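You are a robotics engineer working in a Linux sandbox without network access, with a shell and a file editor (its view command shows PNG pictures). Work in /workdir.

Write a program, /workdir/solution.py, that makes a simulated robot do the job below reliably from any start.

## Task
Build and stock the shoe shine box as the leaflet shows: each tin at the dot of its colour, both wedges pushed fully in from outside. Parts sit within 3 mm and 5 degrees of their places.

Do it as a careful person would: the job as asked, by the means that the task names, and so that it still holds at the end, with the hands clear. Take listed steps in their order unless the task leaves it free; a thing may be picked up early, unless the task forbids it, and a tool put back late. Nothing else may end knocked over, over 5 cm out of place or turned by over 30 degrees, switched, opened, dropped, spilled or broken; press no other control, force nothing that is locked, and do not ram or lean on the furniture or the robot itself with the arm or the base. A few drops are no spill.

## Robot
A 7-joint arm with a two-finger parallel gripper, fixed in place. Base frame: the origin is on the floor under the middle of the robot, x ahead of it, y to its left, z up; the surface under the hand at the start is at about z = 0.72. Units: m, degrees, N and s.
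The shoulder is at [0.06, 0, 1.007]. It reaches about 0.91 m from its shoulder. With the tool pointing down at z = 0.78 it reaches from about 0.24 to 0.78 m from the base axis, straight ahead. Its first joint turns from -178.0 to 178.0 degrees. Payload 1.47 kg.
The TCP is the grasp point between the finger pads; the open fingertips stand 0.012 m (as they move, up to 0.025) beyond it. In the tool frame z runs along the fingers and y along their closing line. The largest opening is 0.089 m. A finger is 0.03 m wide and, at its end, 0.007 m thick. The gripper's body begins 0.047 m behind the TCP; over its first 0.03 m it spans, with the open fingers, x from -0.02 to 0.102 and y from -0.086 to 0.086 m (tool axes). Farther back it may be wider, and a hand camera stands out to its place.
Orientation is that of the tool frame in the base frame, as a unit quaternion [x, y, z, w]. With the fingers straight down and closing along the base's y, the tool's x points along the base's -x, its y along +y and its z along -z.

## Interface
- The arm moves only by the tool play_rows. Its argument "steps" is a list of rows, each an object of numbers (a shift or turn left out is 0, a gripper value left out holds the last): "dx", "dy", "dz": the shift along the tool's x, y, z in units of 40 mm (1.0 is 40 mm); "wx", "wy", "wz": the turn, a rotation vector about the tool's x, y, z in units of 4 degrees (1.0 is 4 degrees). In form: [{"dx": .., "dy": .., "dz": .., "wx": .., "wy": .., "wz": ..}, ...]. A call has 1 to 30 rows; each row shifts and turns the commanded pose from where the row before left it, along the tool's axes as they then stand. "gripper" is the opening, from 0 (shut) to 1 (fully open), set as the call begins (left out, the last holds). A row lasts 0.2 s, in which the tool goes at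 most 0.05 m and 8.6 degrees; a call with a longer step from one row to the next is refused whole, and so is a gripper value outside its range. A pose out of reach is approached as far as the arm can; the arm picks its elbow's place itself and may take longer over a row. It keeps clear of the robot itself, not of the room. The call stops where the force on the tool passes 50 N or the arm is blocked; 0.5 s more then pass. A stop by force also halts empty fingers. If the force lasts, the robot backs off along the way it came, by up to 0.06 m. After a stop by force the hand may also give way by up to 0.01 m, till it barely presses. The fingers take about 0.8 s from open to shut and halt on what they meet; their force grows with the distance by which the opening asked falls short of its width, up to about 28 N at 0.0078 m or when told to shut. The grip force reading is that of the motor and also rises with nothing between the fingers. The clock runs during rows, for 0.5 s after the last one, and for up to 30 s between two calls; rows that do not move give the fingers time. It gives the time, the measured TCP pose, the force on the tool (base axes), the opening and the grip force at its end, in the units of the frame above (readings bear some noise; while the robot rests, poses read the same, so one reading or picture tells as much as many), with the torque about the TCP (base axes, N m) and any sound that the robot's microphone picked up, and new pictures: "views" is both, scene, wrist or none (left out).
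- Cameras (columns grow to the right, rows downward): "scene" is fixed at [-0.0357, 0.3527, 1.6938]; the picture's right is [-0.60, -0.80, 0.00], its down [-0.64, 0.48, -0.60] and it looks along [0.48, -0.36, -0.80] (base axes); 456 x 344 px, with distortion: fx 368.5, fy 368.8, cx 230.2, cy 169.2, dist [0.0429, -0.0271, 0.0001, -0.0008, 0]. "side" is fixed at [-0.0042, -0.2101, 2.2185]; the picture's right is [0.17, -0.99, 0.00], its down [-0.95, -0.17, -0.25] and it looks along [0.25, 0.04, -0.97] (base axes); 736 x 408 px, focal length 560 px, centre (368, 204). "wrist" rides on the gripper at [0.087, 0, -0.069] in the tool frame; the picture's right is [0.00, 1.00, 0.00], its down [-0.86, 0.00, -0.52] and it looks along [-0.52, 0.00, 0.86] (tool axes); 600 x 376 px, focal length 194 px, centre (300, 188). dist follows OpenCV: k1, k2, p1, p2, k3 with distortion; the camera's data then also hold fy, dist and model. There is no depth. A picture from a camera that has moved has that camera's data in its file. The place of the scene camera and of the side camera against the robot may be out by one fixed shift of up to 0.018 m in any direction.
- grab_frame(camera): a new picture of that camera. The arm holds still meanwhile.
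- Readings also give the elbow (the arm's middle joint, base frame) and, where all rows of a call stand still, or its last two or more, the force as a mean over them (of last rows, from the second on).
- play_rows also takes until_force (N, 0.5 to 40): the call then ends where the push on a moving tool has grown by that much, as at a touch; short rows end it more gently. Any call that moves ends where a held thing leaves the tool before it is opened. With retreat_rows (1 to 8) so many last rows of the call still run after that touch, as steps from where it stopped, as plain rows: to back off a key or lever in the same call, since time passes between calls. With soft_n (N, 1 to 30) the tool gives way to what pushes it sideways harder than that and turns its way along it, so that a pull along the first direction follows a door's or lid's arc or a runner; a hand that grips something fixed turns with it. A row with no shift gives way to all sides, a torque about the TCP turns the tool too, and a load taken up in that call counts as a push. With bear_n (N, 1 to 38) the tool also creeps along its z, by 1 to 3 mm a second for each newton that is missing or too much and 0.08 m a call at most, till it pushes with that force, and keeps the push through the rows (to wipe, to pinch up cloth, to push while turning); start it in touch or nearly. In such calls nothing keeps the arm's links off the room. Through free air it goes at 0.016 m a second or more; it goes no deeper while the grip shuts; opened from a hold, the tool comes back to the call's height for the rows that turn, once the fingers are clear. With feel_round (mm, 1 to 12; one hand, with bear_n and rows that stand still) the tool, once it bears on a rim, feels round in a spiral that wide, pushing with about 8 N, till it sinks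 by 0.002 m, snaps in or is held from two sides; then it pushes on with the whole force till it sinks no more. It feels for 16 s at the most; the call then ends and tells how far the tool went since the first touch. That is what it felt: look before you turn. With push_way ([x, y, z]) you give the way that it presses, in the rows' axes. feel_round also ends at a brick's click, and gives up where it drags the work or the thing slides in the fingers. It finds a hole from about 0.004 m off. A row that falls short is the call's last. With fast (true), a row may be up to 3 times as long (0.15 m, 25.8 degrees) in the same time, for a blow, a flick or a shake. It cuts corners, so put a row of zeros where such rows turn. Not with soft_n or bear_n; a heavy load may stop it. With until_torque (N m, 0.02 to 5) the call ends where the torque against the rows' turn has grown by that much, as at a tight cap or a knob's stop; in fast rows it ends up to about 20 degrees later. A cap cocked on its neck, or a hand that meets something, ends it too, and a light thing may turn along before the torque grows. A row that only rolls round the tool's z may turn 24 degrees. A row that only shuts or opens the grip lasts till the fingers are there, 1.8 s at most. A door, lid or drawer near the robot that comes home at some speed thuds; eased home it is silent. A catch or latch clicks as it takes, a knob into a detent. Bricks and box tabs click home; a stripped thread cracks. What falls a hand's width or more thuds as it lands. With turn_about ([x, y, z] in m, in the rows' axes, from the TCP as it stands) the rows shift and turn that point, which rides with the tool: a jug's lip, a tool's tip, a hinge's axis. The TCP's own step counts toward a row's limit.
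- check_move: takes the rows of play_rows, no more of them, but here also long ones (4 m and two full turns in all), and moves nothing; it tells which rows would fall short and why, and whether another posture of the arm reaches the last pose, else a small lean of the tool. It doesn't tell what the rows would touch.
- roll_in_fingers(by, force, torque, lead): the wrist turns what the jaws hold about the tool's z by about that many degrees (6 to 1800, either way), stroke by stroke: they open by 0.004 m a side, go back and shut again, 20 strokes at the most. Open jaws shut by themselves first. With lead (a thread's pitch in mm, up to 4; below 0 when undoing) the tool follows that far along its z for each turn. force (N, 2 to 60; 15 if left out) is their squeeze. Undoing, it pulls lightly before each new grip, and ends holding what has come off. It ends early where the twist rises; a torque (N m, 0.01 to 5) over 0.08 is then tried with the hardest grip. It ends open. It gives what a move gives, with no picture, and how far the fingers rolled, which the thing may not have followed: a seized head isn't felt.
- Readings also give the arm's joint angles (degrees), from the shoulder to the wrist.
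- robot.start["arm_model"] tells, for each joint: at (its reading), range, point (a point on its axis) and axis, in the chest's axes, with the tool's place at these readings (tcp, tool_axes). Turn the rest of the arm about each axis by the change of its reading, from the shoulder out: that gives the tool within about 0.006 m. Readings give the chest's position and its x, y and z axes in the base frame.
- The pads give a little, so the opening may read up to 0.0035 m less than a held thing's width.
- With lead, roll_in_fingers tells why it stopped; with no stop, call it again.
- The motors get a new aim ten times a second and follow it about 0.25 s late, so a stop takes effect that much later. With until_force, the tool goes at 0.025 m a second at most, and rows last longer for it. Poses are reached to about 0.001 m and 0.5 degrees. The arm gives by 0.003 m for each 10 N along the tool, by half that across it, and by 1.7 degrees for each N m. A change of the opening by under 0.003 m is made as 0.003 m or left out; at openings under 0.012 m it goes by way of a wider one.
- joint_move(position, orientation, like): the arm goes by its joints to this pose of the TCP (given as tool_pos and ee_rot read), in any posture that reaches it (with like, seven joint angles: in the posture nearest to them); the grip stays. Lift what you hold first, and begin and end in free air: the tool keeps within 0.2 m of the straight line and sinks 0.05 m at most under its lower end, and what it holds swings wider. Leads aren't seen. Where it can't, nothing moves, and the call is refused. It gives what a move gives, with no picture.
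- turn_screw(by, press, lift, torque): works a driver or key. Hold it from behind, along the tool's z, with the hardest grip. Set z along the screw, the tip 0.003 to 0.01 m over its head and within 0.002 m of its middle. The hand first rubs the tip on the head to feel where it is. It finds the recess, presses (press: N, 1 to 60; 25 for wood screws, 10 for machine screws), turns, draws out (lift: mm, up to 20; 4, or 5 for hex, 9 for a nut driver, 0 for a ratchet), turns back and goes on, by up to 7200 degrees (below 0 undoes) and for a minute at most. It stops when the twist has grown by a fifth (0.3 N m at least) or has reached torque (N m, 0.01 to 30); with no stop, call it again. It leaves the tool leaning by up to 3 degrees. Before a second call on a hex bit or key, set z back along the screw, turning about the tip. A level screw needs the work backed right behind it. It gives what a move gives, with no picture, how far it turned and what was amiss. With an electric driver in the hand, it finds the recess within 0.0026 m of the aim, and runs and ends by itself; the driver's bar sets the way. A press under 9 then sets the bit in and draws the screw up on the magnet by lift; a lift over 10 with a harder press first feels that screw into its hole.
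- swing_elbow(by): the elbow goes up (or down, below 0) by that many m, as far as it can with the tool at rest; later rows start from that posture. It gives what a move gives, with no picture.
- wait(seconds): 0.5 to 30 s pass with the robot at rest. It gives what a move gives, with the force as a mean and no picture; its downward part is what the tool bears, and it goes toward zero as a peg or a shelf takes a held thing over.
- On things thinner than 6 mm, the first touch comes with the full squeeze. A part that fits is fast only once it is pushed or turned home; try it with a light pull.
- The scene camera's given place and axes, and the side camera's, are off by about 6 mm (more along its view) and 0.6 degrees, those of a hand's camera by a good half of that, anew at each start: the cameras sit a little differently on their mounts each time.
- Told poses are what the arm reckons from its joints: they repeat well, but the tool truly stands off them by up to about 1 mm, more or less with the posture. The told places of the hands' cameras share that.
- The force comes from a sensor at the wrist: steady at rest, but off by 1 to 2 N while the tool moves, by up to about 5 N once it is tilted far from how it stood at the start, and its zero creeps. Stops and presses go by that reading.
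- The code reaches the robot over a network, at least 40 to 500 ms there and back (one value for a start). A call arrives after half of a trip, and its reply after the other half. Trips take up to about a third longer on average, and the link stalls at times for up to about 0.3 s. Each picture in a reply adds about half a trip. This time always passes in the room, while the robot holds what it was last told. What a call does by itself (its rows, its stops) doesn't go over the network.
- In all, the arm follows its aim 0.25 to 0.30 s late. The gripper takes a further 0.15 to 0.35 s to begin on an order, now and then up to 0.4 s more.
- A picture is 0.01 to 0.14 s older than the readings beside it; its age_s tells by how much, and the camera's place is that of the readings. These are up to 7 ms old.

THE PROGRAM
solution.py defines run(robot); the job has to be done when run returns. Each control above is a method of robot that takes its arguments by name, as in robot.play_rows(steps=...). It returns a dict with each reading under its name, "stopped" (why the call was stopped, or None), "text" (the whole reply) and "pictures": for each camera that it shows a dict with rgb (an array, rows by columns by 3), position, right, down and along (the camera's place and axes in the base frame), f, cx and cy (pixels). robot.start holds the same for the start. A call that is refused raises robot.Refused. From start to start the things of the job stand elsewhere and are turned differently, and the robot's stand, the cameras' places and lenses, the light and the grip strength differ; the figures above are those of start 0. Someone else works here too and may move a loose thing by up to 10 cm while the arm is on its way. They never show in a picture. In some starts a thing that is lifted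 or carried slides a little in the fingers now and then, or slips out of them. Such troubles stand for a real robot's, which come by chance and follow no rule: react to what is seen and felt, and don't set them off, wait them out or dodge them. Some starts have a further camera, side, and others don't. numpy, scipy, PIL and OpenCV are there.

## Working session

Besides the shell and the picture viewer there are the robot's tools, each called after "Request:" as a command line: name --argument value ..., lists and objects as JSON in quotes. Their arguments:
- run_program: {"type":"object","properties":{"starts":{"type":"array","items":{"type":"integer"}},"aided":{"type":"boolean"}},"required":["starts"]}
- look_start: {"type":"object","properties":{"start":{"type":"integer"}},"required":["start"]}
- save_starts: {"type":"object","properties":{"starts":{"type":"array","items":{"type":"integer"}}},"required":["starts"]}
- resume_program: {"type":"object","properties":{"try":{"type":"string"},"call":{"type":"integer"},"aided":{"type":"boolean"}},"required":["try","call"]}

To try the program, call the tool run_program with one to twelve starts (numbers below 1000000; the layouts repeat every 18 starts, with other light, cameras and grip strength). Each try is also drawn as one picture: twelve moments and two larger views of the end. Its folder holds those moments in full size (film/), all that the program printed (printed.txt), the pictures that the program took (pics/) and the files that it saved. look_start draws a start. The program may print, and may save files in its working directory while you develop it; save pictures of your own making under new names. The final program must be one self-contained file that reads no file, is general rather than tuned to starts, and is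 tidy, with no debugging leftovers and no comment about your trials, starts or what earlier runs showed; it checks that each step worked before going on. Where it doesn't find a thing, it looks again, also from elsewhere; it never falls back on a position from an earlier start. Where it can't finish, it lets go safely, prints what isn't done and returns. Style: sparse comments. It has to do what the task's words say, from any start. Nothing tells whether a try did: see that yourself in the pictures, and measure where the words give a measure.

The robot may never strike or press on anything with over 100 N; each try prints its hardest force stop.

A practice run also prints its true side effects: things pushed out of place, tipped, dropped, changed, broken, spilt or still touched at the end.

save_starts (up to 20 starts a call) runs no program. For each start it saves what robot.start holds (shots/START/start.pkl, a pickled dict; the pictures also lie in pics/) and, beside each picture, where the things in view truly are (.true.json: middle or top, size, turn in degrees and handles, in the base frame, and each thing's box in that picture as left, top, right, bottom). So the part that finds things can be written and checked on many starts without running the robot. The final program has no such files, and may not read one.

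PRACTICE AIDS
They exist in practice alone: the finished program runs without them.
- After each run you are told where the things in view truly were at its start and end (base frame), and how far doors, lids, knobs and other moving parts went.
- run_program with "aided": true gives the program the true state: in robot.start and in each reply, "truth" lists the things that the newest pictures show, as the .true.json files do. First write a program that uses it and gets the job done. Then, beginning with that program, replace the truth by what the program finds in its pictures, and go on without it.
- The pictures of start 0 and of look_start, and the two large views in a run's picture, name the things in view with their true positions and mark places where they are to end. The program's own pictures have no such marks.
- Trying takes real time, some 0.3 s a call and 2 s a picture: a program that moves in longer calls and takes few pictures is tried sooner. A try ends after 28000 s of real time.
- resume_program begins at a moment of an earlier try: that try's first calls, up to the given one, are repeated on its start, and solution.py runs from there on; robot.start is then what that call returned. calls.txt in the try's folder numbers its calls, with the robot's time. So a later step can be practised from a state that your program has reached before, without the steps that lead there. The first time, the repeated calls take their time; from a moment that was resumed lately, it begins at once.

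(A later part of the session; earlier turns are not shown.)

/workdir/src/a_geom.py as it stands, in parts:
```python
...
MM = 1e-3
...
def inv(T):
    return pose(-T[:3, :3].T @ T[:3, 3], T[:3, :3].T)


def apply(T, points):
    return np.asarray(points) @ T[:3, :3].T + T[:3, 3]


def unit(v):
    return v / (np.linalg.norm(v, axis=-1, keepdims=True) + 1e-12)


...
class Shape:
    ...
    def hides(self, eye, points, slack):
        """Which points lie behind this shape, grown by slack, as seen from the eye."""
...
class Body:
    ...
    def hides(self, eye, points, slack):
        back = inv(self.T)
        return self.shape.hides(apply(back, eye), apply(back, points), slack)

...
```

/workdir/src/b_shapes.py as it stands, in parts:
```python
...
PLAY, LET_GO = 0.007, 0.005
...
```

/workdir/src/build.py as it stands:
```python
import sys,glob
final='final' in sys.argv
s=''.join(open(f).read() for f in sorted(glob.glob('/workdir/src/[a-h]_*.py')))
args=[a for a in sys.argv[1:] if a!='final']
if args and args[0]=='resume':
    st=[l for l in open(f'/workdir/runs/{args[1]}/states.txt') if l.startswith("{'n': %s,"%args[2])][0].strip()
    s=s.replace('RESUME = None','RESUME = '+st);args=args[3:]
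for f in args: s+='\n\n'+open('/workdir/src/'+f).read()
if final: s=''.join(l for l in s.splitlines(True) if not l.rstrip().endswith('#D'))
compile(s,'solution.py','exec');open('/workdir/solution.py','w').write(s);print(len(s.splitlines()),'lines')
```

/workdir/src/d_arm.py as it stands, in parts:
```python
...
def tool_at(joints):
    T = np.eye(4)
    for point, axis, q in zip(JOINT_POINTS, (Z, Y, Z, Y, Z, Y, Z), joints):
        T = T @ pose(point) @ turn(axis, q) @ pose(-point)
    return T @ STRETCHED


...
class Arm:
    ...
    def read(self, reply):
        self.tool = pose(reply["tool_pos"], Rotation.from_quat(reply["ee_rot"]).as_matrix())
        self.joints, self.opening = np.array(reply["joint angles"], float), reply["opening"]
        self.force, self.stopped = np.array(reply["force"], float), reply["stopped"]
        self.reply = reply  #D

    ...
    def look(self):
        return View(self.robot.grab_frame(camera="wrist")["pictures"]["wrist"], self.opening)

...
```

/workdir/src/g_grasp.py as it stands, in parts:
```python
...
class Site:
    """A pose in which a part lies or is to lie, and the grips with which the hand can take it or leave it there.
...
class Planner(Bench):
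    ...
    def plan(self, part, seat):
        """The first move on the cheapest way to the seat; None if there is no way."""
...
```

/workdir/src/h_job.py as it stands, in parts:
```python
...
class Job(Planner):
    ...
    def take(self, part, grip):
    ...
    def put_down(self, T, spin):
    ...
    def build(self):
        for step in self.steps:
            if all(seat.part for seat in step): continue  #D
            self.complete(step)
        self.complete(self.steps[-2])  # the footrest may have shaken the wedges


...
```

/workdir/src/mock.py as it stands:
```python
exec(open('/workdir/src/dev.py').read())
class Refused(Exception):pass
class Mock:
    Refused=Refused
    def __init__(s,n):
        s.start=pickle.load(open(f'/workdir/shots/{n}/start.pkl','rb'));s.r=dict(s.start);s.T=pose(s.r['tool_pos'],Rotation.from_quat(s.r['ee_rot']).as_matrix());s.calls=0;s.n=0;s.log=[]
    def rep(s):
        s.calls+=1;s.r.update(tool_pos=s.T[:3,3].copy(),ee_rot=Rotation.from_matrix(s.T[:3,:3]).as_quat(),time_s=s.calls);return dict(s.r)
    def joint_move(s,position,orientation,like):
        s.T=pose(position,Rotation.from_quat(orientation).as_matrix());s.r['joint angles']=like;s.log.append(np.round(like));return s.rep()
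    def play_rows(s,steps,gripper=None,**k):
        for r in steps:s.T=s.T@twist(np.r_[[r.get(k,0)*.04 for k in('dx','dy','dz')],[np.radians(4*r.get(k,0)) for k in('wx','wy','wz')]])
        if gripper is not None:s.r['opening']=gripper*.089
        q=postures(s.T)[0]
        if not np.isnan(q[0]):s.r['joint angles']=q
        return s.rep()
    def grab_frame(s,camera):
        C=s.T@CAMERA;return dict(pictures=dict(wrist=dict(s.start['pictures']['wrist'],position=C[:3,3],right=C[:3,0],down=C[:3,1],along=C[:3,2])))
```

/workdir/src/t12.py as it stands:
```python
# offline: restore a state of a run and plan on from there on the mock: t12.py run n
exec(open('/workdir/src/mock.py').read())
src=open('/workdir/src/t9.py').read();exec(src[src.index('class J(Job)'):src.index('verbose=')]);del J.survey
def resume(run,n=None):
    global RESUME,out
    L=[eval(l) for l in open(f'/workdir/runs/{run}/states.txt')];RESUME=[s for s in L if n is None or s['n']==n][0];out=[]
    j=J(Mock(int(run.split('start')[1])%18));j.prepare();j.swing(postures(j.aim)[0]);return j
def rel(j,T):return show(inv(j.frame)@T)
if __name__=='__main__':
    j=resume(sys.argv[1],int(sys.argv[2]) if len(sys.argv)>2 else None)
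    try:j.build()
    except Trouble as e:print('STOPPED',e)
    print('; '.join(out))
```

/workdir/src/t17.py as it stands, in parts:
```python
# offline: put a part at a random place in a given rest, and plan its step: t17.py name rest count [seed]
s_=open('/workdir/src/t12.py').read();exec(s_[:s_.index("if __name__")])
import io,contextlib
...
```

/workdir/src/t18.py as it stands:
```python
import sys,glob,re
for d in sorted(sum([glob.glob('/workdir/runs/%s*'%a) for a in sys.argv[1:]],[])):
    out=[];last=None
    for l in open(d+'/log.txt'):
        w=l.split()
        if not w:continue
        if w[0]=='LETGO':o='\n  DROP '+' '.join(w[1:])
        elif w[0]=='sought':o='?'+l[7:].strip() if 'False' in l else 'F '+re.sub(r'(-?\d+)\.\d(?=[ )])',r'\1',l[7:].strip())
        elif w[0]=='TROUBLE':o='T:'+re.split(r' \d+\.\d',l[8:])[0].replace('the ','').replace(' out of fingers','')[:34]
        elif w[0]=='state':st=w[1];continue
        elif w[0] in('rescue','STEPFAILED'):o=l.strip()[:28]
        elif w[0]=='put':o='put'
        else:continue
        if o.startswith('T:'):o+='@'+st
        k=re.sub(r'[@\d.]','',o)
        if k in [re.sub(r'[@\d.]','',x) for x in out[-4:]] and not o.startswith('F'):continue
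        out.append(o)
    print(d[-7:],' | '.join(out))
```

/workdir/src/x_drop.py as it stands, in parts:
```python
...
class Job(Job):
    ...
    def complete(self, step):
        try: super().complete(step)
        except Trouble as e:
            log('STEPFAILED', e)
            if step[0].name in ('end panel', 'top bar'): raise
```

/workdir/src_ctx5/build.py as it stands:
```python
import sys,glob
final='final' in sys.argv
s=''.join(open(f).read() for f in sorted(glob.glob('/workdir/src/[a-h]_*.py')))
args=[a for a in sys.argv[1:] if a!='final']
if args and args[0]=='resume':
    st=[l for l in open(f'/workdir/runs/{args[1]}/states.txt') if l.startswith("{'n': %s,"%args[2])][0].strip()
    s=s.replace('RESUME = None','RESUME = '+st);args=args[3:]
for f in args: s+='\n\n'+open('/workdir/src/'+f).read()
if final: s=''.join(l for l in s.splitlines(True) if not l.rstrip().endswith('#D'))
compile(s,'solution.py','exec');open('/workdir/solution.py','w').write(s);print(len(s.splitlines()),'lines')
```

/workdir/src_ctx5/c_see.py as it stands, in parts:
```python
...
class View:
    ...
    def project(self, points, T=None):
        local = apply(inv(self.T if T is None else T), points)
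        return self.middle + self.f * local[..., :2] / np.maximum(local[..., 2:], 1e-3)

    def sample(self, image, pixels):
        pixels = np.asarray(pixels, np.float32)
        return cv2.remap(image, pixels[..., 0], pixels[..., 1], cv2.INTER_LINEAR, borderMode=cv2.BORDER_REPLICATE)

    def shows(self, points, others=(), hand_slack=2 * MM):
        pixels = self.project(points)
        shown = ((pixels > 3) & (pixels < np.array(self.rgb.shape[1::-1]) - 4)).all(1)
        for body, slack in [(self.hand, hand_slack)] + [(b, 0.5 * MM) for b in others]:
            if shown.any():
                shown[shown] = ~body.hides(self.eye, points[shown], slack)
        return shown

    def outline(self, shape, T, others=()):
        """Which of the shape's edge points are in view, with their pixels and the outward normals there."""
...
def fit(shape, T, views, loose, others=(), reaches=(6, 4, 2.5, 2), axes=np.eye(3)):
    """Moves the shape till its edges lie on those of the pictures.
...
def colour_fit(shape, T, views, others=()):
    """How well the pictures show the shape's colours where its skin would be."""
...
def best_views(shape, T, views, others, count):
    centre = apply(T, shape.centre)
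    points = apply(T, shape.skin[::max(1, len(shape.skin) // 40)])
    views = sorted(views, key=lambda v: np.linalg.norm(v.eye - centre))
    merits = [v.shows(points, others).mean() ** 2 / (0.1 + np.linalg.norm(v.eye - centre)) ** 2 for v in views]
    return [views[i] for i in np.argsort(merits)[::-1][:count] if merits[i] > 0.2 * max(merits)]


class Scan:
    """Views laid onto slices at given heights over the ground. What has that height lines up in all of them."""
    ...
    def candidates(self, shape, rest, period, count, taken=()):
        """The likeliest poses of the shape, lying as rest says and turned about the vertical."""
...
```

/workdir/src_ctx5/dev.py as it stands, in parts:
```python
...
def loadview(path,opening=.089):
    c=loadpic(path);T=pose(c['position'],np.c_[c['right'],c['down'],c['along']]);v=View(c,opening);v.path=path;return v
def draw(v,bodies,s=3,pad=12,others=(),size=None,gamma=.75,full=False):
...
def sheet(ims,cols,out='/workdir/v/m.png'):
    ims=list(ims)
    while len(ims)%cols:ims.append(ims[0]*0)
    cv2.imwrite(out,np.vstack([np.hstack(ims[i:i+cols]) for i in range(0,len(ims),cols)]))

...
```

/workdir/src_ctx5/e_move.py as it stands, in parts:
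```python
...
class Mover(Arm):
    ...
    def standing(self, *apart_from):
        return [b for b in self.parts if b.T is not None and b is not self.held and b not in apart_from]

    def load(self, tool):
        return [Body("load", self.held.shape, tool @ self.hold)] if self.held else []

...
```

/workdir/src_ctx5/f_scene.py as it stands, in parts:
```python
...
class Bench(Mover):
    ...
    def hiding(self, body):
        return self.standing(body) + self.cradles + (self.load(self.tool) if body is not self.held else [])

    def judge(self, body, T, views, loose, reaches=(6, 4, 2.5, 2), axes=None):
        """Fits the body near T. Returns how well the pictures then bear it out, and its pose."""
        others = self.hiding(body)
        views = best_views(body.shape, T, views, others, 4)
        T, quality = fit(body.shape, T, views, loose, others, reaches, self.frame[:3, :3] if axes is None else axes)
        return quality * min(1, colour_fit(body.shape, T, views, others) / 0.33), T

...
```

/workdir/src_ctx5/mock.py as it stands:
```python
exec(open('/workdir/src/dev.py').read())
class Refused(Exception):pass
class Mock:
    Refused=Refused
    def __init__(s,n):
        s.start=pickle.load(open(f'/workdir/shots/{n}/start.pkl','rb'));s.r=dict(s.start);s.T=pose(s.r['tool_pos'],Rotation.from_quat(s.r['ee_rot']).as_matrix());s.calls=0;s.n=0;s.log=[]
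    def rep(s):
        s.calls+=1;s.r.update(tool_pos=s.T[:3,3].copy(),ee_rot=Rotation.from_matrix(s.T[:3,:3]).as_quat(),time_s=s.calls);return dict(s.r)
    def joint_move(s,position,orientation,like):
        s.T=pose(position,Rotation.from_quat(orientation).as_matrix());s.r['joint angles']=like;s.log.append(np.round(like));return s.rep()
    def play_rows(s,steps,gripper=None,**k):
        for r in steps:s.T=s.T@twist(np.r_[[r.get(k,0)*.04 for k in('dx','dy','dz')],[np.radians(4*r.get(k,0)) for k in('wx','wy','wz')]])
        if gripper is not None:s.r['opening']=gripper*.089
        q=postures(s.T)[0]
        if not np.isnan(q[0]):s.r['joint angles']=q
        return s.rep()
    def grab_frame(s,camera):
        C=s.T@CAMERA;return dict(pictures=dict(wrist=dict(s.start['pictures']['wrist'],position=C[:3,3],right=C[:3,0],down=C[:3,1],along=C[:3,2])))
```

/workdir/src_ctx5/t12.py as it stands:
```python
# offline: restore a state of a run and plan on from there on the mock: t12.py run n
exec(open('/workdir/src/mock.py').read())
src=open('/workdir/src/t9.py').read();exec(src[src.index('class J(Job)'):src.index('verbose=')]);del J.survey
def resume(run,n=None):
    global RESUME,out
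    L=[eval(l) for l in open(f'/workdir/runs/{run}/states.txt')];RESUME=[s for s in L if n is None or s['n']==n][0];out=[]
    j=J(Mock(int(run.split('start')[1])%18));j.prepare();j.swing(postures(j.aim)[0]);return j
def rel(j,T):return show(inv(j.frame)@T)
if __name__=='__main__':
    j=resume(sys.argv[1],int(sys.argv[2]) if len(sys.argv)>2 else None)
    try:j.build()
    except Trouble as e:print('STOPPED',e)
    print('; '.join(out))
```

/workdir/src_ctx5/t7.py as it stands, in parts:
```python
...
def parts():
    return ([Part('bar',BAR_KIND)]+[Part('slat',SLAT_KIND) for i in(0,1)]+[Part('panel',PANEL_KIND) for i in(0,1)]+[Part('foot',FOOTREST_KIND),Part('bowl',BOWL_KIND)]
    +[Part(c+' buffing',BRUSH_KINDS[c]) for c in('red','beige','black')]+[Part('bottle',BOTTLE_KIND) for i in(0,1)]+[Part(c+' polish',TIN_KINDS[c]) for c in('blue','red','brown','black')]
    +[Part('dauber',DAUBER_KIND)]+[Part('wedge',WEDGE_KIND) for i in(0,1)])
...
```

```bash
cd /workdir && export OMP_NUM_THREADS=1 OPENBLAS_NUM_THREADS=1 && ls runs/017_start74/pics | head -8 | tr '\n' ' '; cat runs/017_start74/pics/$(ls runs/017_start74/pics | grep json | sed -n 5p) | tr -d ' \n' | cut -c1-600; echo; cat > src/h.py <<'E'
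# helpers for offline replays
s_=open('/workdir/src/t12.py').read();exec(s_[:s_.index("if __name__")])
def calls(run):return {int(l.split()[0]):l.split()[3] for l in open(f'/workdir/runs/{run}/calls.txt') if l.split()[0].isdigit()}
def views(run,a,b,opening=.089):
    g=[n for n,c in calls(run).items() if c=='grab_frame'];P=sorted(glob.glob(f'/workdir/runs/{run}/pics/*wrist.png'),key=lambda p:int(os.path.basename(p).split('_')[0]));P=P[len(P)-len(g):]
    return [loadview(p,opening) for n,p in zip(g,P) if a<=n<=b]
def part(j,name,k=0):return [p for p in j.parts if p.name==name and not p.seated][k]
E
cat > src/t14.py <<'E'
exec(open('/workdir/src/h.py').read())
r='017_start74';j=resume(r,36);V=views(r,3,36);print(len(V))
p=part(j,'black tin');bad=p.T;p.T=None
for q in j.parts[j.parts.index(p):]:q.T=None
j.cradles=j.cradles[:1]
sc=Scan(V,j.frame,*j.REGION,j.ground)
for rest,period,odds in p.kind.rests[:1]:
    for s,T in sc.candidates(p.shape,rest,period,6,j.standing(p)):
        m,T2=j.judge(p,T,V,(6,6,4,5,5,6));vs=best_views(p.shape,T2,V,j.hiding(p),4)
        print(round(s,2),rel(j,T),round(m,2),rel(j,T2),round(colour_fit(p.shape,T2,vs,j.hiding(p)),2),len(vs))
vs=best_views(p.shape,bad,V,j.hiding(p),4)
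sheet([draw(v,[Body('',p.shape,bad)],pad=50,size=(300,300),others=j.standing(p)) for v in vs],4)
E
python src/t14.py
```

```text
000_scene.json 000_scene.png 000_side.json 000_side.png 000_wrist.json 000_wrist.png 002_wrist.json 002_wrist.png {"position":[0.3478,0.3066,1.003],"right":[-0.9075,-0.4203,-0.0031],"down":[-0.3607,0.7752,0.5185],"along":[-0.2156,0.4716,-0.8551],"f":194.1,"cx":300.0,"cy":188.0,"age_s":0.033}

14
0.56 (40.0 335.0 5.8 -0.0 -0.0 -180.0) 0.65 (40.1 334.8 5.9 1.0 -0.0 179.8) 0.5 3
0.42 (-45.0 -507.5 -3.2 0.0 0.0 0.0) 0.41 (-44.3 -504.8 -4.2 1.3 0.1 -0.1) 0.78 4
0.42 (122.5 355.0 5.8 0.0 0.0 0.0) 0.66 (123.8 351.1 4.6 -1.2 0.0 -4.6) 0.77 1
0.38 (-75.0 -507.5 -3.2 0.0 0.0 0.0) 0.32 (-76.9 -504.7 -6.2 0.9 -0.1 -0.0) 0.6 4
0.37 (-27.5 -522.5 -3.2 0.0 0.0 -83.1) 0.33 (-28.4 -522.5 -5.8 -0.9 0.3 -86.2) 0.77 4
0.35 (20.0 297.5 5.8 0.0 0.0 83.1) 0.33 (19.1 298.5 8.5 1.3 2.0 82.3) 0.68 3
```

View /workdir/v/m.png

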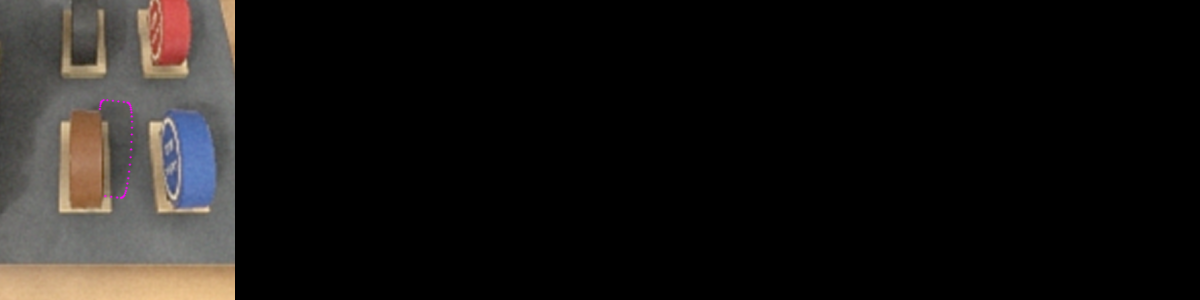

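```bash
cd /workdir && grep -B7 -m2 "refused" runs/017_start79/log.txt | cut -c1-130; echo; grep -B5 -m1 "refused" runs/017_start83/log.txt | cut -c1-130; echo; grep -B4 -m3 "refused" runs/017_start82/log.txt | cut -c1-130; echo; grep -A14 "F\?sought beige brush 0.7.*(-20" runs/017_start82/log.txt | cut -c1-140 | head -30
```

```text
  confirm 0.47 (-1.0 0.0 -2.7 0.0 -0.0 0.0)
  confirm 0.44 (-0.2 0.0 -1.2 -0.1 0.1 -0.0)
  gauge [0.31 0.32 0.46 0.29 0.27] (0.2 0.0 6.1 0.0 -0.0 -0.0) SLID
  put down (-0.7 0.0 4.0 0.0 -0.1 -0.0)
  lies 0.55 (-0.1 5.9 -0.3 -5.4 -0.0 3.3)
plan black tin [0, 1] 2.39 effort 0 2
take black tin grip (-0.0 0.0 25.0 180.0 -0.0 0.0) tilt 5 t 170.1
TROUBLE a move was refused: it found no way there; nothing moved 172.3 81 None [-0.9 -0.4  0.3]
state 83 175.5
state 83 175.5
plan black tin [0, 1] 2.39 effort 0 2
take black tin grip (-0.0 0.0 25.0 180.0 -0.0 0.0) tilt 5 t 175.5
TROUBLE a move was refused: it found no way there; nothing moved 176.8 85 None [-0.9 -0.1  0.4]

  lies 0.67 (0.9 -1.0 -3.3 -2.8 -4.0 -0.7)
plan black brush [0, 1] 7.75 effort 0 2
take black brush grip (-2.5 0.0 46.4 0.0 135.0 0.0) tilt 41 t 353.6
  confirm 0.77 (0.0 0.3 -1.4 -2.4 -0.5 0.9)
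  confirm 0.74 (0.2 -0.6 -0.0 -0.5 -0.3 0.2)
TROUBLE a move was refused: it found no way there; nothing moved 373.9 207 None [-0.5 -0.3 -0.3]

plan beige brush [0, 1] 6.63 effort 0 2
take beige brush grip (29.5 0.0 46.9 173.9 0.0 -46.6) tilt 30 t 684.8
  confirm 0.64 (0.3 0.0 -0.1 0.1 -0.3 -0.3)
  confirm 0.5 (-0.8 -0.0 -0.3 0.1 -0.2 0.5)
TROUBLE a move was refused: it found no way there; nothing moved 706.5 412 None [ 1.3  1.  -1. ]
--
plan beige brush [0, 1] 6.92 effort 0 2
take beige brush grip (24.4 0.0 49.9 173.9 0.0 -46.6) tilt 32 t 722.4
  confirm 0.69 (-0.7 -0.1 -0.1 0.0 -0.1 -0.2)
  confirm 0.54 (0.4 -0.1 -0.2 0.1 0.3 -0.1)
TROUBLE a move was refused: it found no way there; nothing moved 737.9 433 None [ 2.1  0.9 -1.2]
--
plan beige brush [0, 31, 1] 22.28 effort 1875 92
take beige brush grip (54.6 -16.8 17.5 -87.8 -23.5 23.5) tilt 31 t 779.2
  confirm 0.33 (0.9 0.1 -0.9 -0.1 0.8 0.1)
  confirm 0.5 (-0.3 -0.1 0.3 0.0 -1.5 -0.2)
TROUBLE a move was refused: it found no way there; nothing moved 808.1 472 None [ 1.9  1.4 -1.1]

sought beige brush 0.7 (-20.8 -414.7 -20.6 0.0 -0.0 -2.7)
plan beige brush [0, 1] 2.73 effort 0 2
take beige brush grip (-0.0 0.0 42.5 0.0 180.0 0.0) tilt 0 t 875.9
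  confirm 0.66 (2.5 -0.5 -0.0 -0.0 -0.1 -0.5)
  confirm 0.63 (0.6 0.1 -0.0 -0.0 0.1 -0.2)
  gauge [0.36 0.35 0.25 0.18 0.12] (0.2 0.1 0.1 0.0 -0.0 0.0) 
  anchor 0.92 (-0.4 0.6 -0.0 0.0 0.0 -0.0)
  gauge [0.27 0.26 0.19 0.13 0.1 ] (-0.0 -0.1 -0.0 -0.0 -0.1 -0.0) 
  anchor 0.87 (0.1 -0.5 -0.0 0.0 -0.0 -0.0)
  peck [ 0.04  0.36 15.07] 
  peck [ 0.94 -0.44 14.77] 
  peck [ 0.84  0.96 14.97] 
  peck [-0.66  0.76 14.97] 
  peck [ 1.34 -0.44 14.77] 
  peck [-0.56  1.66 14.77] 
```

```bash
cd /workdir && export OMP_NUM_THREADS=1 OPENBLAS_NUM_THREADS=1 && cat > src/t14.py <<'E'
exec(open('/workdir/src/h.py').read())
log=lambda *a,**k:None
for r,n,name in (('017_start79',83,'black tin'),('017_start79',87,'black tin'),('017_start82',401,'beige brush')):
    try:j=resume(r,n)
    except IndexError:continue
    q0=j.joints.copy();seat=[s for s in sum(j.steps,[]) if s.name==name][0];p=seat.choices[0]
    if p.T is None:print('lost');continue
    j.robot.log=[];mv=j.plan(p,Site(j,p,seat.T,seat.way,seat.run+.004,LET_GO));j.take(p,mv.grip)
    if 'brush' in name:q0=j.joints.copy();j.robot.log=[];j.put_down(seat.T,mv.spin,seat)
    print(r,n,q0.round())
    for q in j.robot.log:
        P=np.array([tool_at(x)[:3,3] for x in np.linspace(q0,q,20)]);d=unit(P[-1]-P[0])
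        print('  ',q,'sink %.3f dev %.3f'%(min(P[0,2],P[-1,2])-P[:,2].min(),np.linalg.norm(np.cross(P-P[0],d),axis=1).max()));q0=q
E
python src/t14.py; cut -c1-10 runs/017_start82/states.txt | tr -d "{'n: " | tr '\n' ' '
```

```text
017_start79 83 [117.  14.   0. 142. -97.  71. 140.]
   [116.   2.   0. 144. -94.  70. 129.] sink 0.000 dev 0.001
   [ 88.   4.   0. 119.  -4.  54. -48.] sink 0.035 dev 0.067
   [ 88.  10.   0. 124.  -5.  42. -47.] sink 0.000 dev 0.002
017_start79 87 [117.  12.   0. 142. -97.  71. 139.]
   [116.   7.   0. 143. -95.  70. 134.] sink 0.000 dev 0.000
   [ 88.   6.   0. 121.  -5.  49. -48.] sink 0.038 dev 0.068
   [ 88.  10.   0. 124.  -5.  42. -47.] sink 0.000 dev 0.001
017_start82 401 [  2.  54.   0.  60.  24.  42. 133.]
   [  2.  51.   0.  50.  20.  55. 139.] sink 0.000 dev 0.003
   [ 54.   1.   0. 117. -32.  70. -68.] sink 0.003 dev 0.081
   [ 53.   6.   0. 123. -34.  61. -62.] sink 0.000 dev 0.002
42, 59, 65, 109, 126, 132, 156, 158, 158, 183, 193, 193, 255, 258, 273, 279, 303, 305, 305, 330, 353, 378, 395, 401, 422, 422, 443, 443, 455, 461, 482, 488, 661, 661, 810, 810, 959, 959, 1108 1108 1257 1257 1280 1301 1321 1337 1368 1382 1411 1416 1449 1451 1451 1453 1453 1455 1455 1463 1470 1472 1472 1474 1474 1490 1496 1519 1519 1536 1542 1566 1630 1641 1665 1665 
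```

```bash
cd /workdir && export OMP_NUM_THREADS=1 OPENBLAS_NUM_THREADS=1 && cat > src/t14.py <<'E'
exec(open('/workdir/src/h.py').read())
r='017_start82';j=resume(r,488);p=part(j,'beige brush')
V=views(r,482,505,.04);print(len(V),rel(j,p.T))
ims=[draw(v,[p],pad=50,size=(400,330),s=4) for v in V[-5:-2]]
sheet(ims+[cv2.resize(v.rgb[::-1,::-1,::-1][0:250,150:450],(400,330)) for v in V[-2:]],3)
E
python src/t14.py; grep -A16 "state 461" runs/017_start82/log.txt | cut -c1-120; sed -n 483,505p runs/017_start82/calls.txt | awk '{printf "%s:%s ",$1,substr($4,1,2)}'
```

```text
7 (100.1 -474.5 -14.3 86.3 -8.4 -10.6)
state 461 779.2
plan beige brush [0, 31, 1] 22.28 effort 1875 92
take beige brush grip (54.6 -16.8 17.5 -87.8 -23.5 23.5) tilt 31 t 779.2
  confirm 0.33 (0.9 0.1 -0.9 -0.1 0.8 0.1)
  confirm 0.5 (-0.3 -0.1 0.3 0.0 -1.5 -0.2)
TROUBLE a move was refused: it found no way there; nothing moved 808.1 472 None [ 1.9  1.4 -1.1]
  gauge [0.09 0.04 0.03 0.07 0.16] (0.1 0.1 0.4 0.0 -0.0 0.0) 
  put down (0.2 0.3 -0.1 0.0 -0.1 -0.0)
  lies 0.47 (-1.6 -0.1 -0.7 -1.5 1.7 7.2)
state 482 824.0
sought beige brush 0.72 (100.9 -475.1 -14.0 86.3 -8.4 -10.6)
state 488 831.7
rescue beige brush True
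take beige brush grip (-42.9 19.9 14.9 90.0 -6.9 26.2) tilt 12 t 831.7
  confirm 0.59 (0.6 0.1 -0.4 0.3 -2.3 -0.2)
  confirm 0.49 (0.3 0.1 -0.5 0.1 -0.6 -0.2)
  gauge [0.18 0.21 0.22 0.19 0.13] (-0.3 -0.0 0.0 -0.0 -0.0 -0.0) 
483:gr 484:jo 485:gr 486:pl 487:jo 488:gr 489:pl 490:gr 491:pl 492:pl 493:pl 494:pl 495:pl 496:jo 497:gr 498:pl 499:pl 500:pl 501:pl 502:pl 503:gr 504:jo 505:gr 
```

View /workdir/v/m.png

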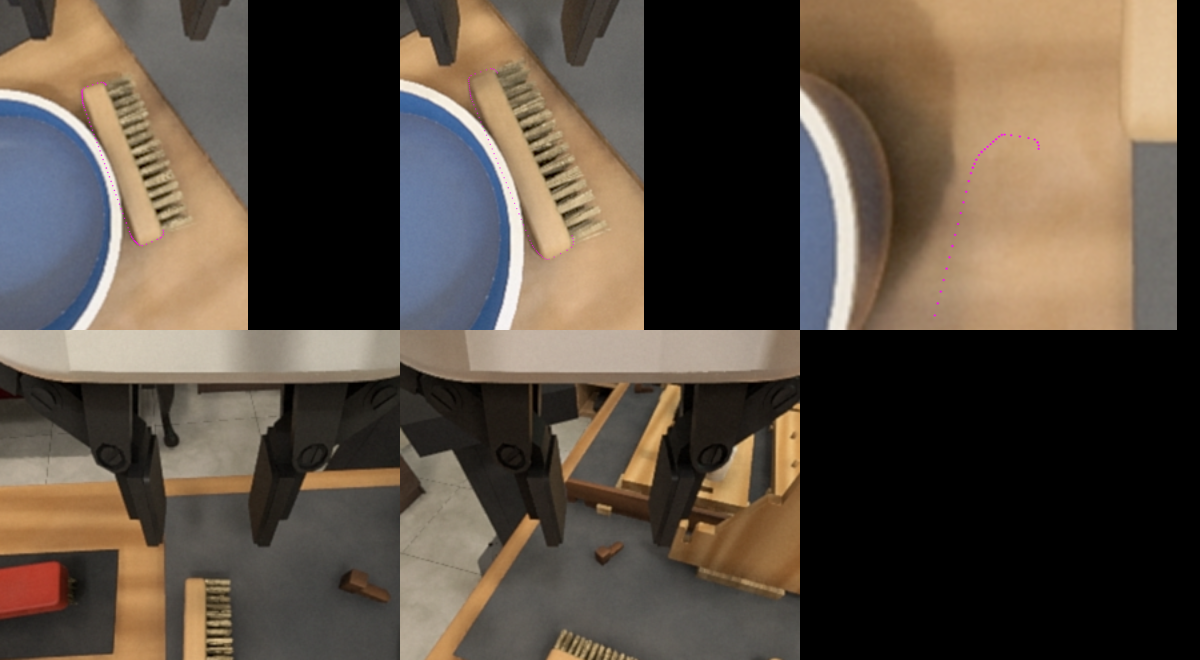

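```bash
cd /workdir && export OMP_NUM_THREADS=1 OPENBLAS_NUM_THREADS=1
python - <<'E'
import json
print(json.load(open('/workdir/shots/5/pics/000_side.true.json'))['things'][4])
E
cat > src/t14.py <<'E'
exec(open('/workdir/src/h.py').read())
ims=[]
for r,n,name,b,k in (('017_start74',402,'slat',412,None),('017_start77',306,'dauber',316,None),('017_start83',403,'end panel',413,None),('017_start73',104,'brown tin',114,None),
   ('017_start86',818,'wedge',828,None),('017_start89',816,'wedge',826,None),('017_start79',897,'slat',907,None),('017_start79',1137,'wedge',1147,None),('017_start83',176,'black brush',0,None),('017_start73',61,'brown tin',71,None),('017_start82',1321,'slat',1331,None),('017_start79',986,'wedge',996,None)):
    if not b:continue
    V=views(r,n,b,0);v=V[min(1,len(V)-1)]
    ims.append(cv2.resize((255*(v.rgb[::-1,::-1,::-1][60:330,120:480]/255)**.8).astype('u1'),(400,300)));cv2.putText(ims[-1],r[-2:]+name,(3,14),0,.5,(0,255,255))
sheet(ims,4)
E
python src/t14.py
```

```text
{'name': 'white cream bottle', 'centre': [0.361, -0.671, 0.753], 'size': [0.03, 0.03, 0.078], 'yaw': -66.0, 'tilt': 56, 'foot_top_z': [0.716, 0.79], 'box': [546, 163, 580, 187]}
```

View /workdir/v/m.png

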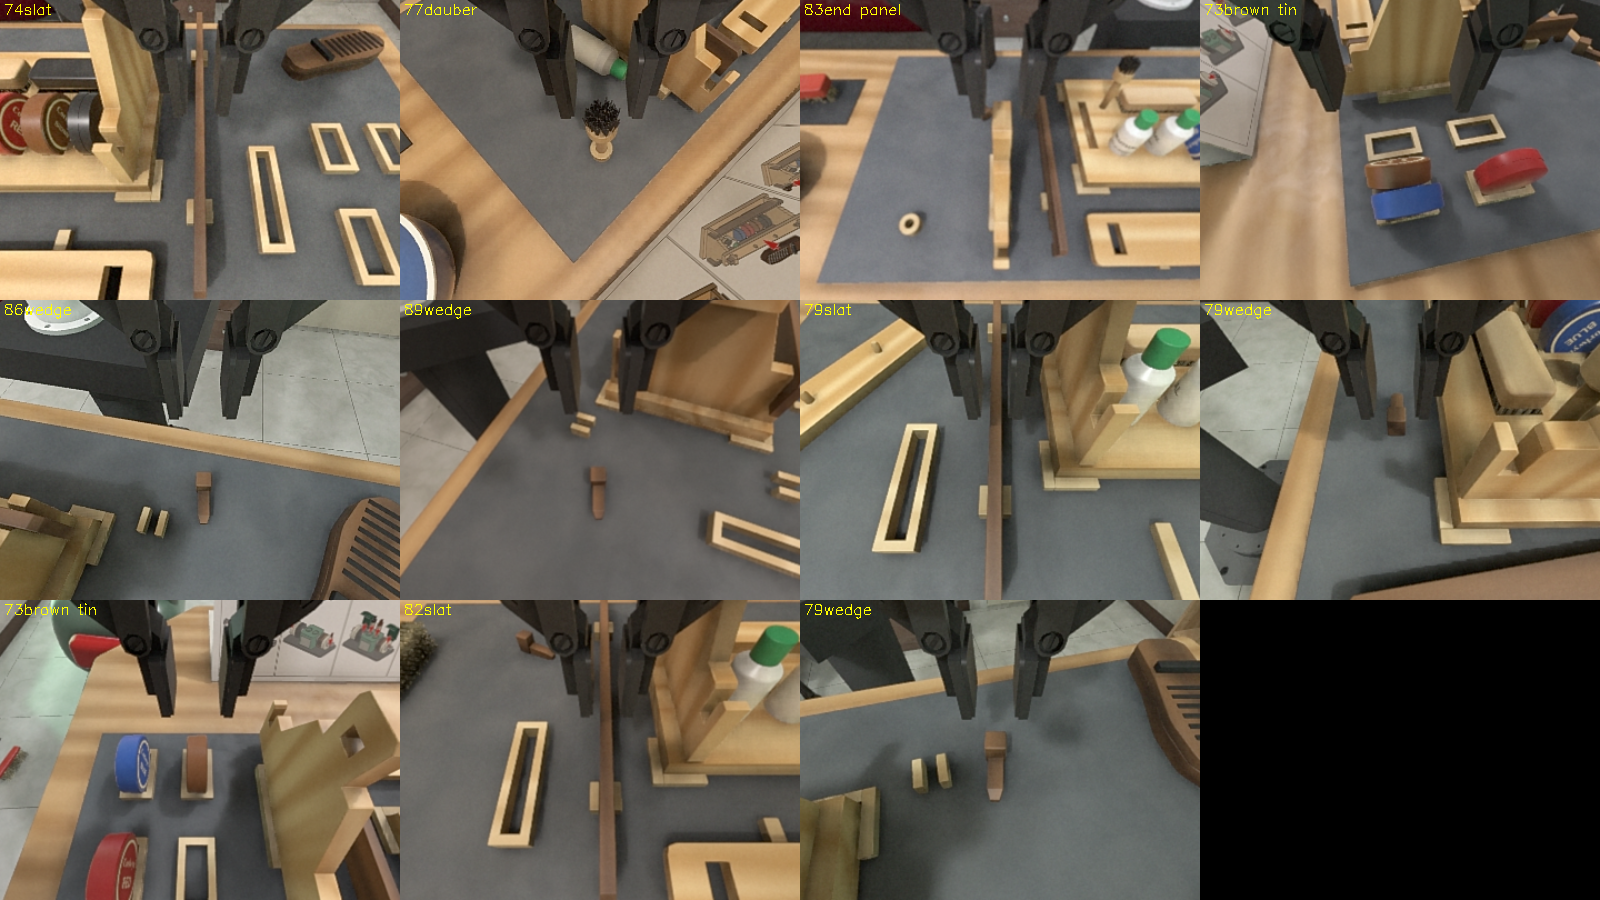

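```bash
cd /workdir && export OMP_NUM_THREADS=1 OPENBLAS_NUM_THREADS=1 && cat >> src/h.py <<'E'
def drops(prefix):
    "(run, state after the slip, name, last place in frame)"
    for d in sorted(glob.glob(f'/workdir/runs/{prefix}*')):
        L=open(d+'/log.txt').read().splitlines();at=None
        for i,l in enumerate(L):
            if l.startswith('LETGO'):at=np.array(l[l.index('[')+1:-1].split(),float)*MM
            if l.startswith('TROUBLE') and 'slipped' in l and at is not None:
                yield os.path.basename(d),int([x for x in L[i:] if x.startswith('state')][0].split()[1]),l[12:l.index(' slipped')],at;at=None
E
cat > src/t14.py <<'E'
exec(open('/workdir/src/h.py').read())
ims=[];want=['74slat','77dauber','83end panel','73brown tin','86wedge','89wedge','79slat','79wedge','82slat','89dauber','79dauber','82wedge']
for r,n,name,at in drops('017'):
    if r[-2:]+name not in want:continue
    v=views(r,n,n+14,0)[1];j=resume(r,n);c=v.project(apply(j.frame,at*(1,1,0))).astype(int);c=np.clip(c,(120,90),(480,286))
    ims.append(cv2.resize((255*(v.rgb[c[1]-90:c[1]+90,c[0]-120:c[0]+120][::-1,::-1,::-1]/255)**.8).astype('u1'),(360,270)));cv2.putText(ims[-1],r[-2:]+name+str(n),(3,14),0,.5,(0,255,255))
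sheet(ims,4)
E
python src/t14.py
```

```text
(no output)
```

View /workdir/v/m.png

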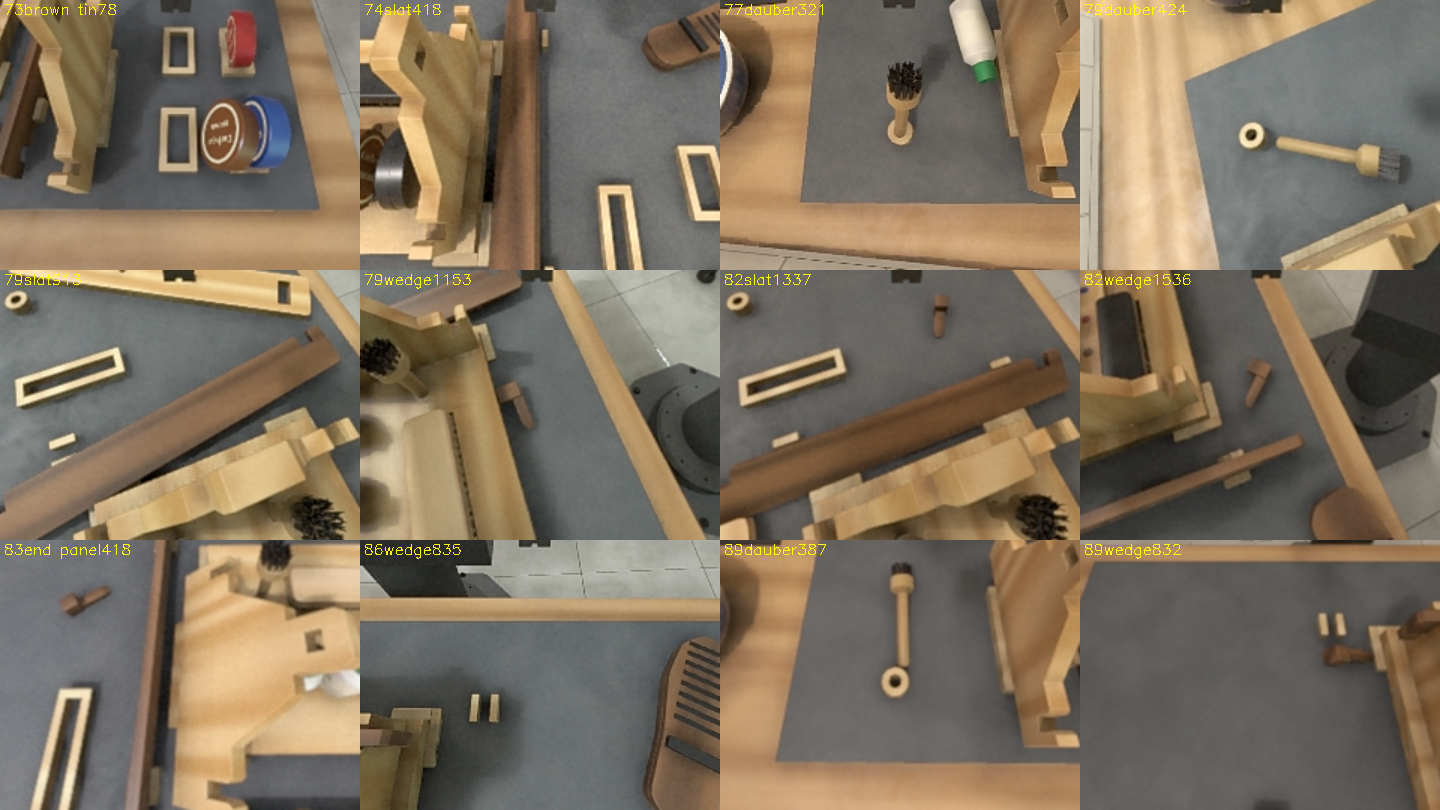

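```bash
cd /workdir && export OMP_NUM_THREADS=1 OPENBLAS_NUM_THREADS=1 && cat > src/t14.py <<'E'
exec(open('/workdir/src/h.py').read())
def parts_of(j,p,T,V):
    o=j.hiding(p);vs=best_views(p.shape,T,V,o,4);T,q=fit(p.shape,T,vs,(6,6,4,5,5,6),o,axes=j.frame[:3,:3])
    sm=[]
    for v in vs:
        g=np.log(v.linear.mean(2)+.012);g=cv2.magnitude(cv2.Sobel(g,-1,1,0,scale=.125),cv2.Sobel(g,-1,0,1,scale=.125))
        sh=p.shape;eye=apply(inv(T),v.eye);i=np.flatnonzero(((unit(eye-sh.skin)*sh.normal).sum(1)>.3)&(sh.colour!=''));i=i[~sh.hides(eye,sh.skin[i],-.2*MM)];i=i[v.shows(apply(T,sh.skin[i]),o)]
        px=v.project(apply(T,sh.skin[i]));e=v.outline(sh,T,o)[1]
        if len(px) and len(e):
            far=KDTree(e).query(px)[0]>2.5;sm+=list(v.sample(g,px[None])[0][far])
    return 'q%.2f c%.2f n%d rough%.2f/%d '%(q,colour_fit(p.shape,T,vs,o),len(vs),np.mean(np.array(sm+[0])>.07),len(sm))+rel(j,T)
def test(r,n,a,b,name,xy,k=0):
    j=resume(r,n);p=part(j,name,k);p.T=None;V=views(r,a,b,0.04);print(r,name,len(V))
    sc=Scan(V,j.frame,(xy[0]-.2,xy[0]+.2),(xy[1]-.2,xy[1]+.2),j.ground)
    for rest,period,odds in p.kind.rests:
        for s,T in sc.candidates(p.shape,rest,period,2,j.standing(p)):print('  %.2f'%s,parts_of(j,p,T,V))
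test('017_start82',488,504,510,'beige brush',(-.02,-.41))
test('017_start89',832,832,838,'wedge',(-.045,-.268))
E
python src/t14.py
```

```text
017_start82 beige brush 3
  0.82 q0.71 c0.69 n3 rough0.67/218 (-21.6 -409.9 -20.5 9.1 0.2 -3.1)
  0.37 q0.28 c0.47 n3 rough0.48/215 (-60.3 -443.4 -26.7 -0.9 2.9 83.0)
  0.71 q0.93 c0.92 n3 rough0.27/103 (-22.5 -397.8 -7.4 85.2 -2.4 -2.4)
  0.48 q0.36 c0.84 n2 rough0.01/117 (126.7 -485.3 -11.4 -0.4 123.9 130.3)
  0.69 q0.12 c0.45 n2 rough0.06/33 (54.9 -242.4 27.7 -67.9 71.7 66.5)
  0.57 q0.12 c0.26 n1 rough0.05/80 (165.5 -302.2 26.5 101.9 40.8 -100.6)
  0.56 q0.63 c0.66 n3 rough0.73/14 (-21.9 -415.4 15.3 175.9 -4.6 -2.2)
  0.43 q0.50 c0.85 n2 rough0.00/28 (127.6 -466.8 7.7 -179.4 -0.0 -0.6)
017_start89 wedge 3
  0.58 q0.00 c0.00 n0 rough0.00/0 (95.0 -105.3 -22.0 0.0 0.0 -90.0)
  0.54 q0.36 c0.58 n3 rough0.70/56 (-62.8 -189.8 -22.1 -6.2 2.8 -83.8)
  0.45 q0.00 c0.00 n0 rough0.00/0 (102.1 -102.5 -15.3 62.7 -78.6 -78.6)
  0.43 q0.44 c0.28 n1 rough0.00/0 (124.4 -85.5 -17.4 90.5 -11.6 -9.3)
  0.44 q0.57 c0.69 n1 rough0.50/1 (102.4 -94.2 -15.6 -65.3 74.6 -75.8)
  0.42 q0.00 c0.00 n0 rough0.00/0 (87.7 -101.1 -15.3 -71.3 66.1 -66.1)
  0.49 q0.60 c0.69 n1 rough0.00/0 (105.3 -103.2 -0.6 50.7 -78.3 43.7)
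  0.44 q0.00 c0.02 n1 rough0.00/0 (108.6 -92.7 -1.3 -75.3 -65.2 -75.3)
```

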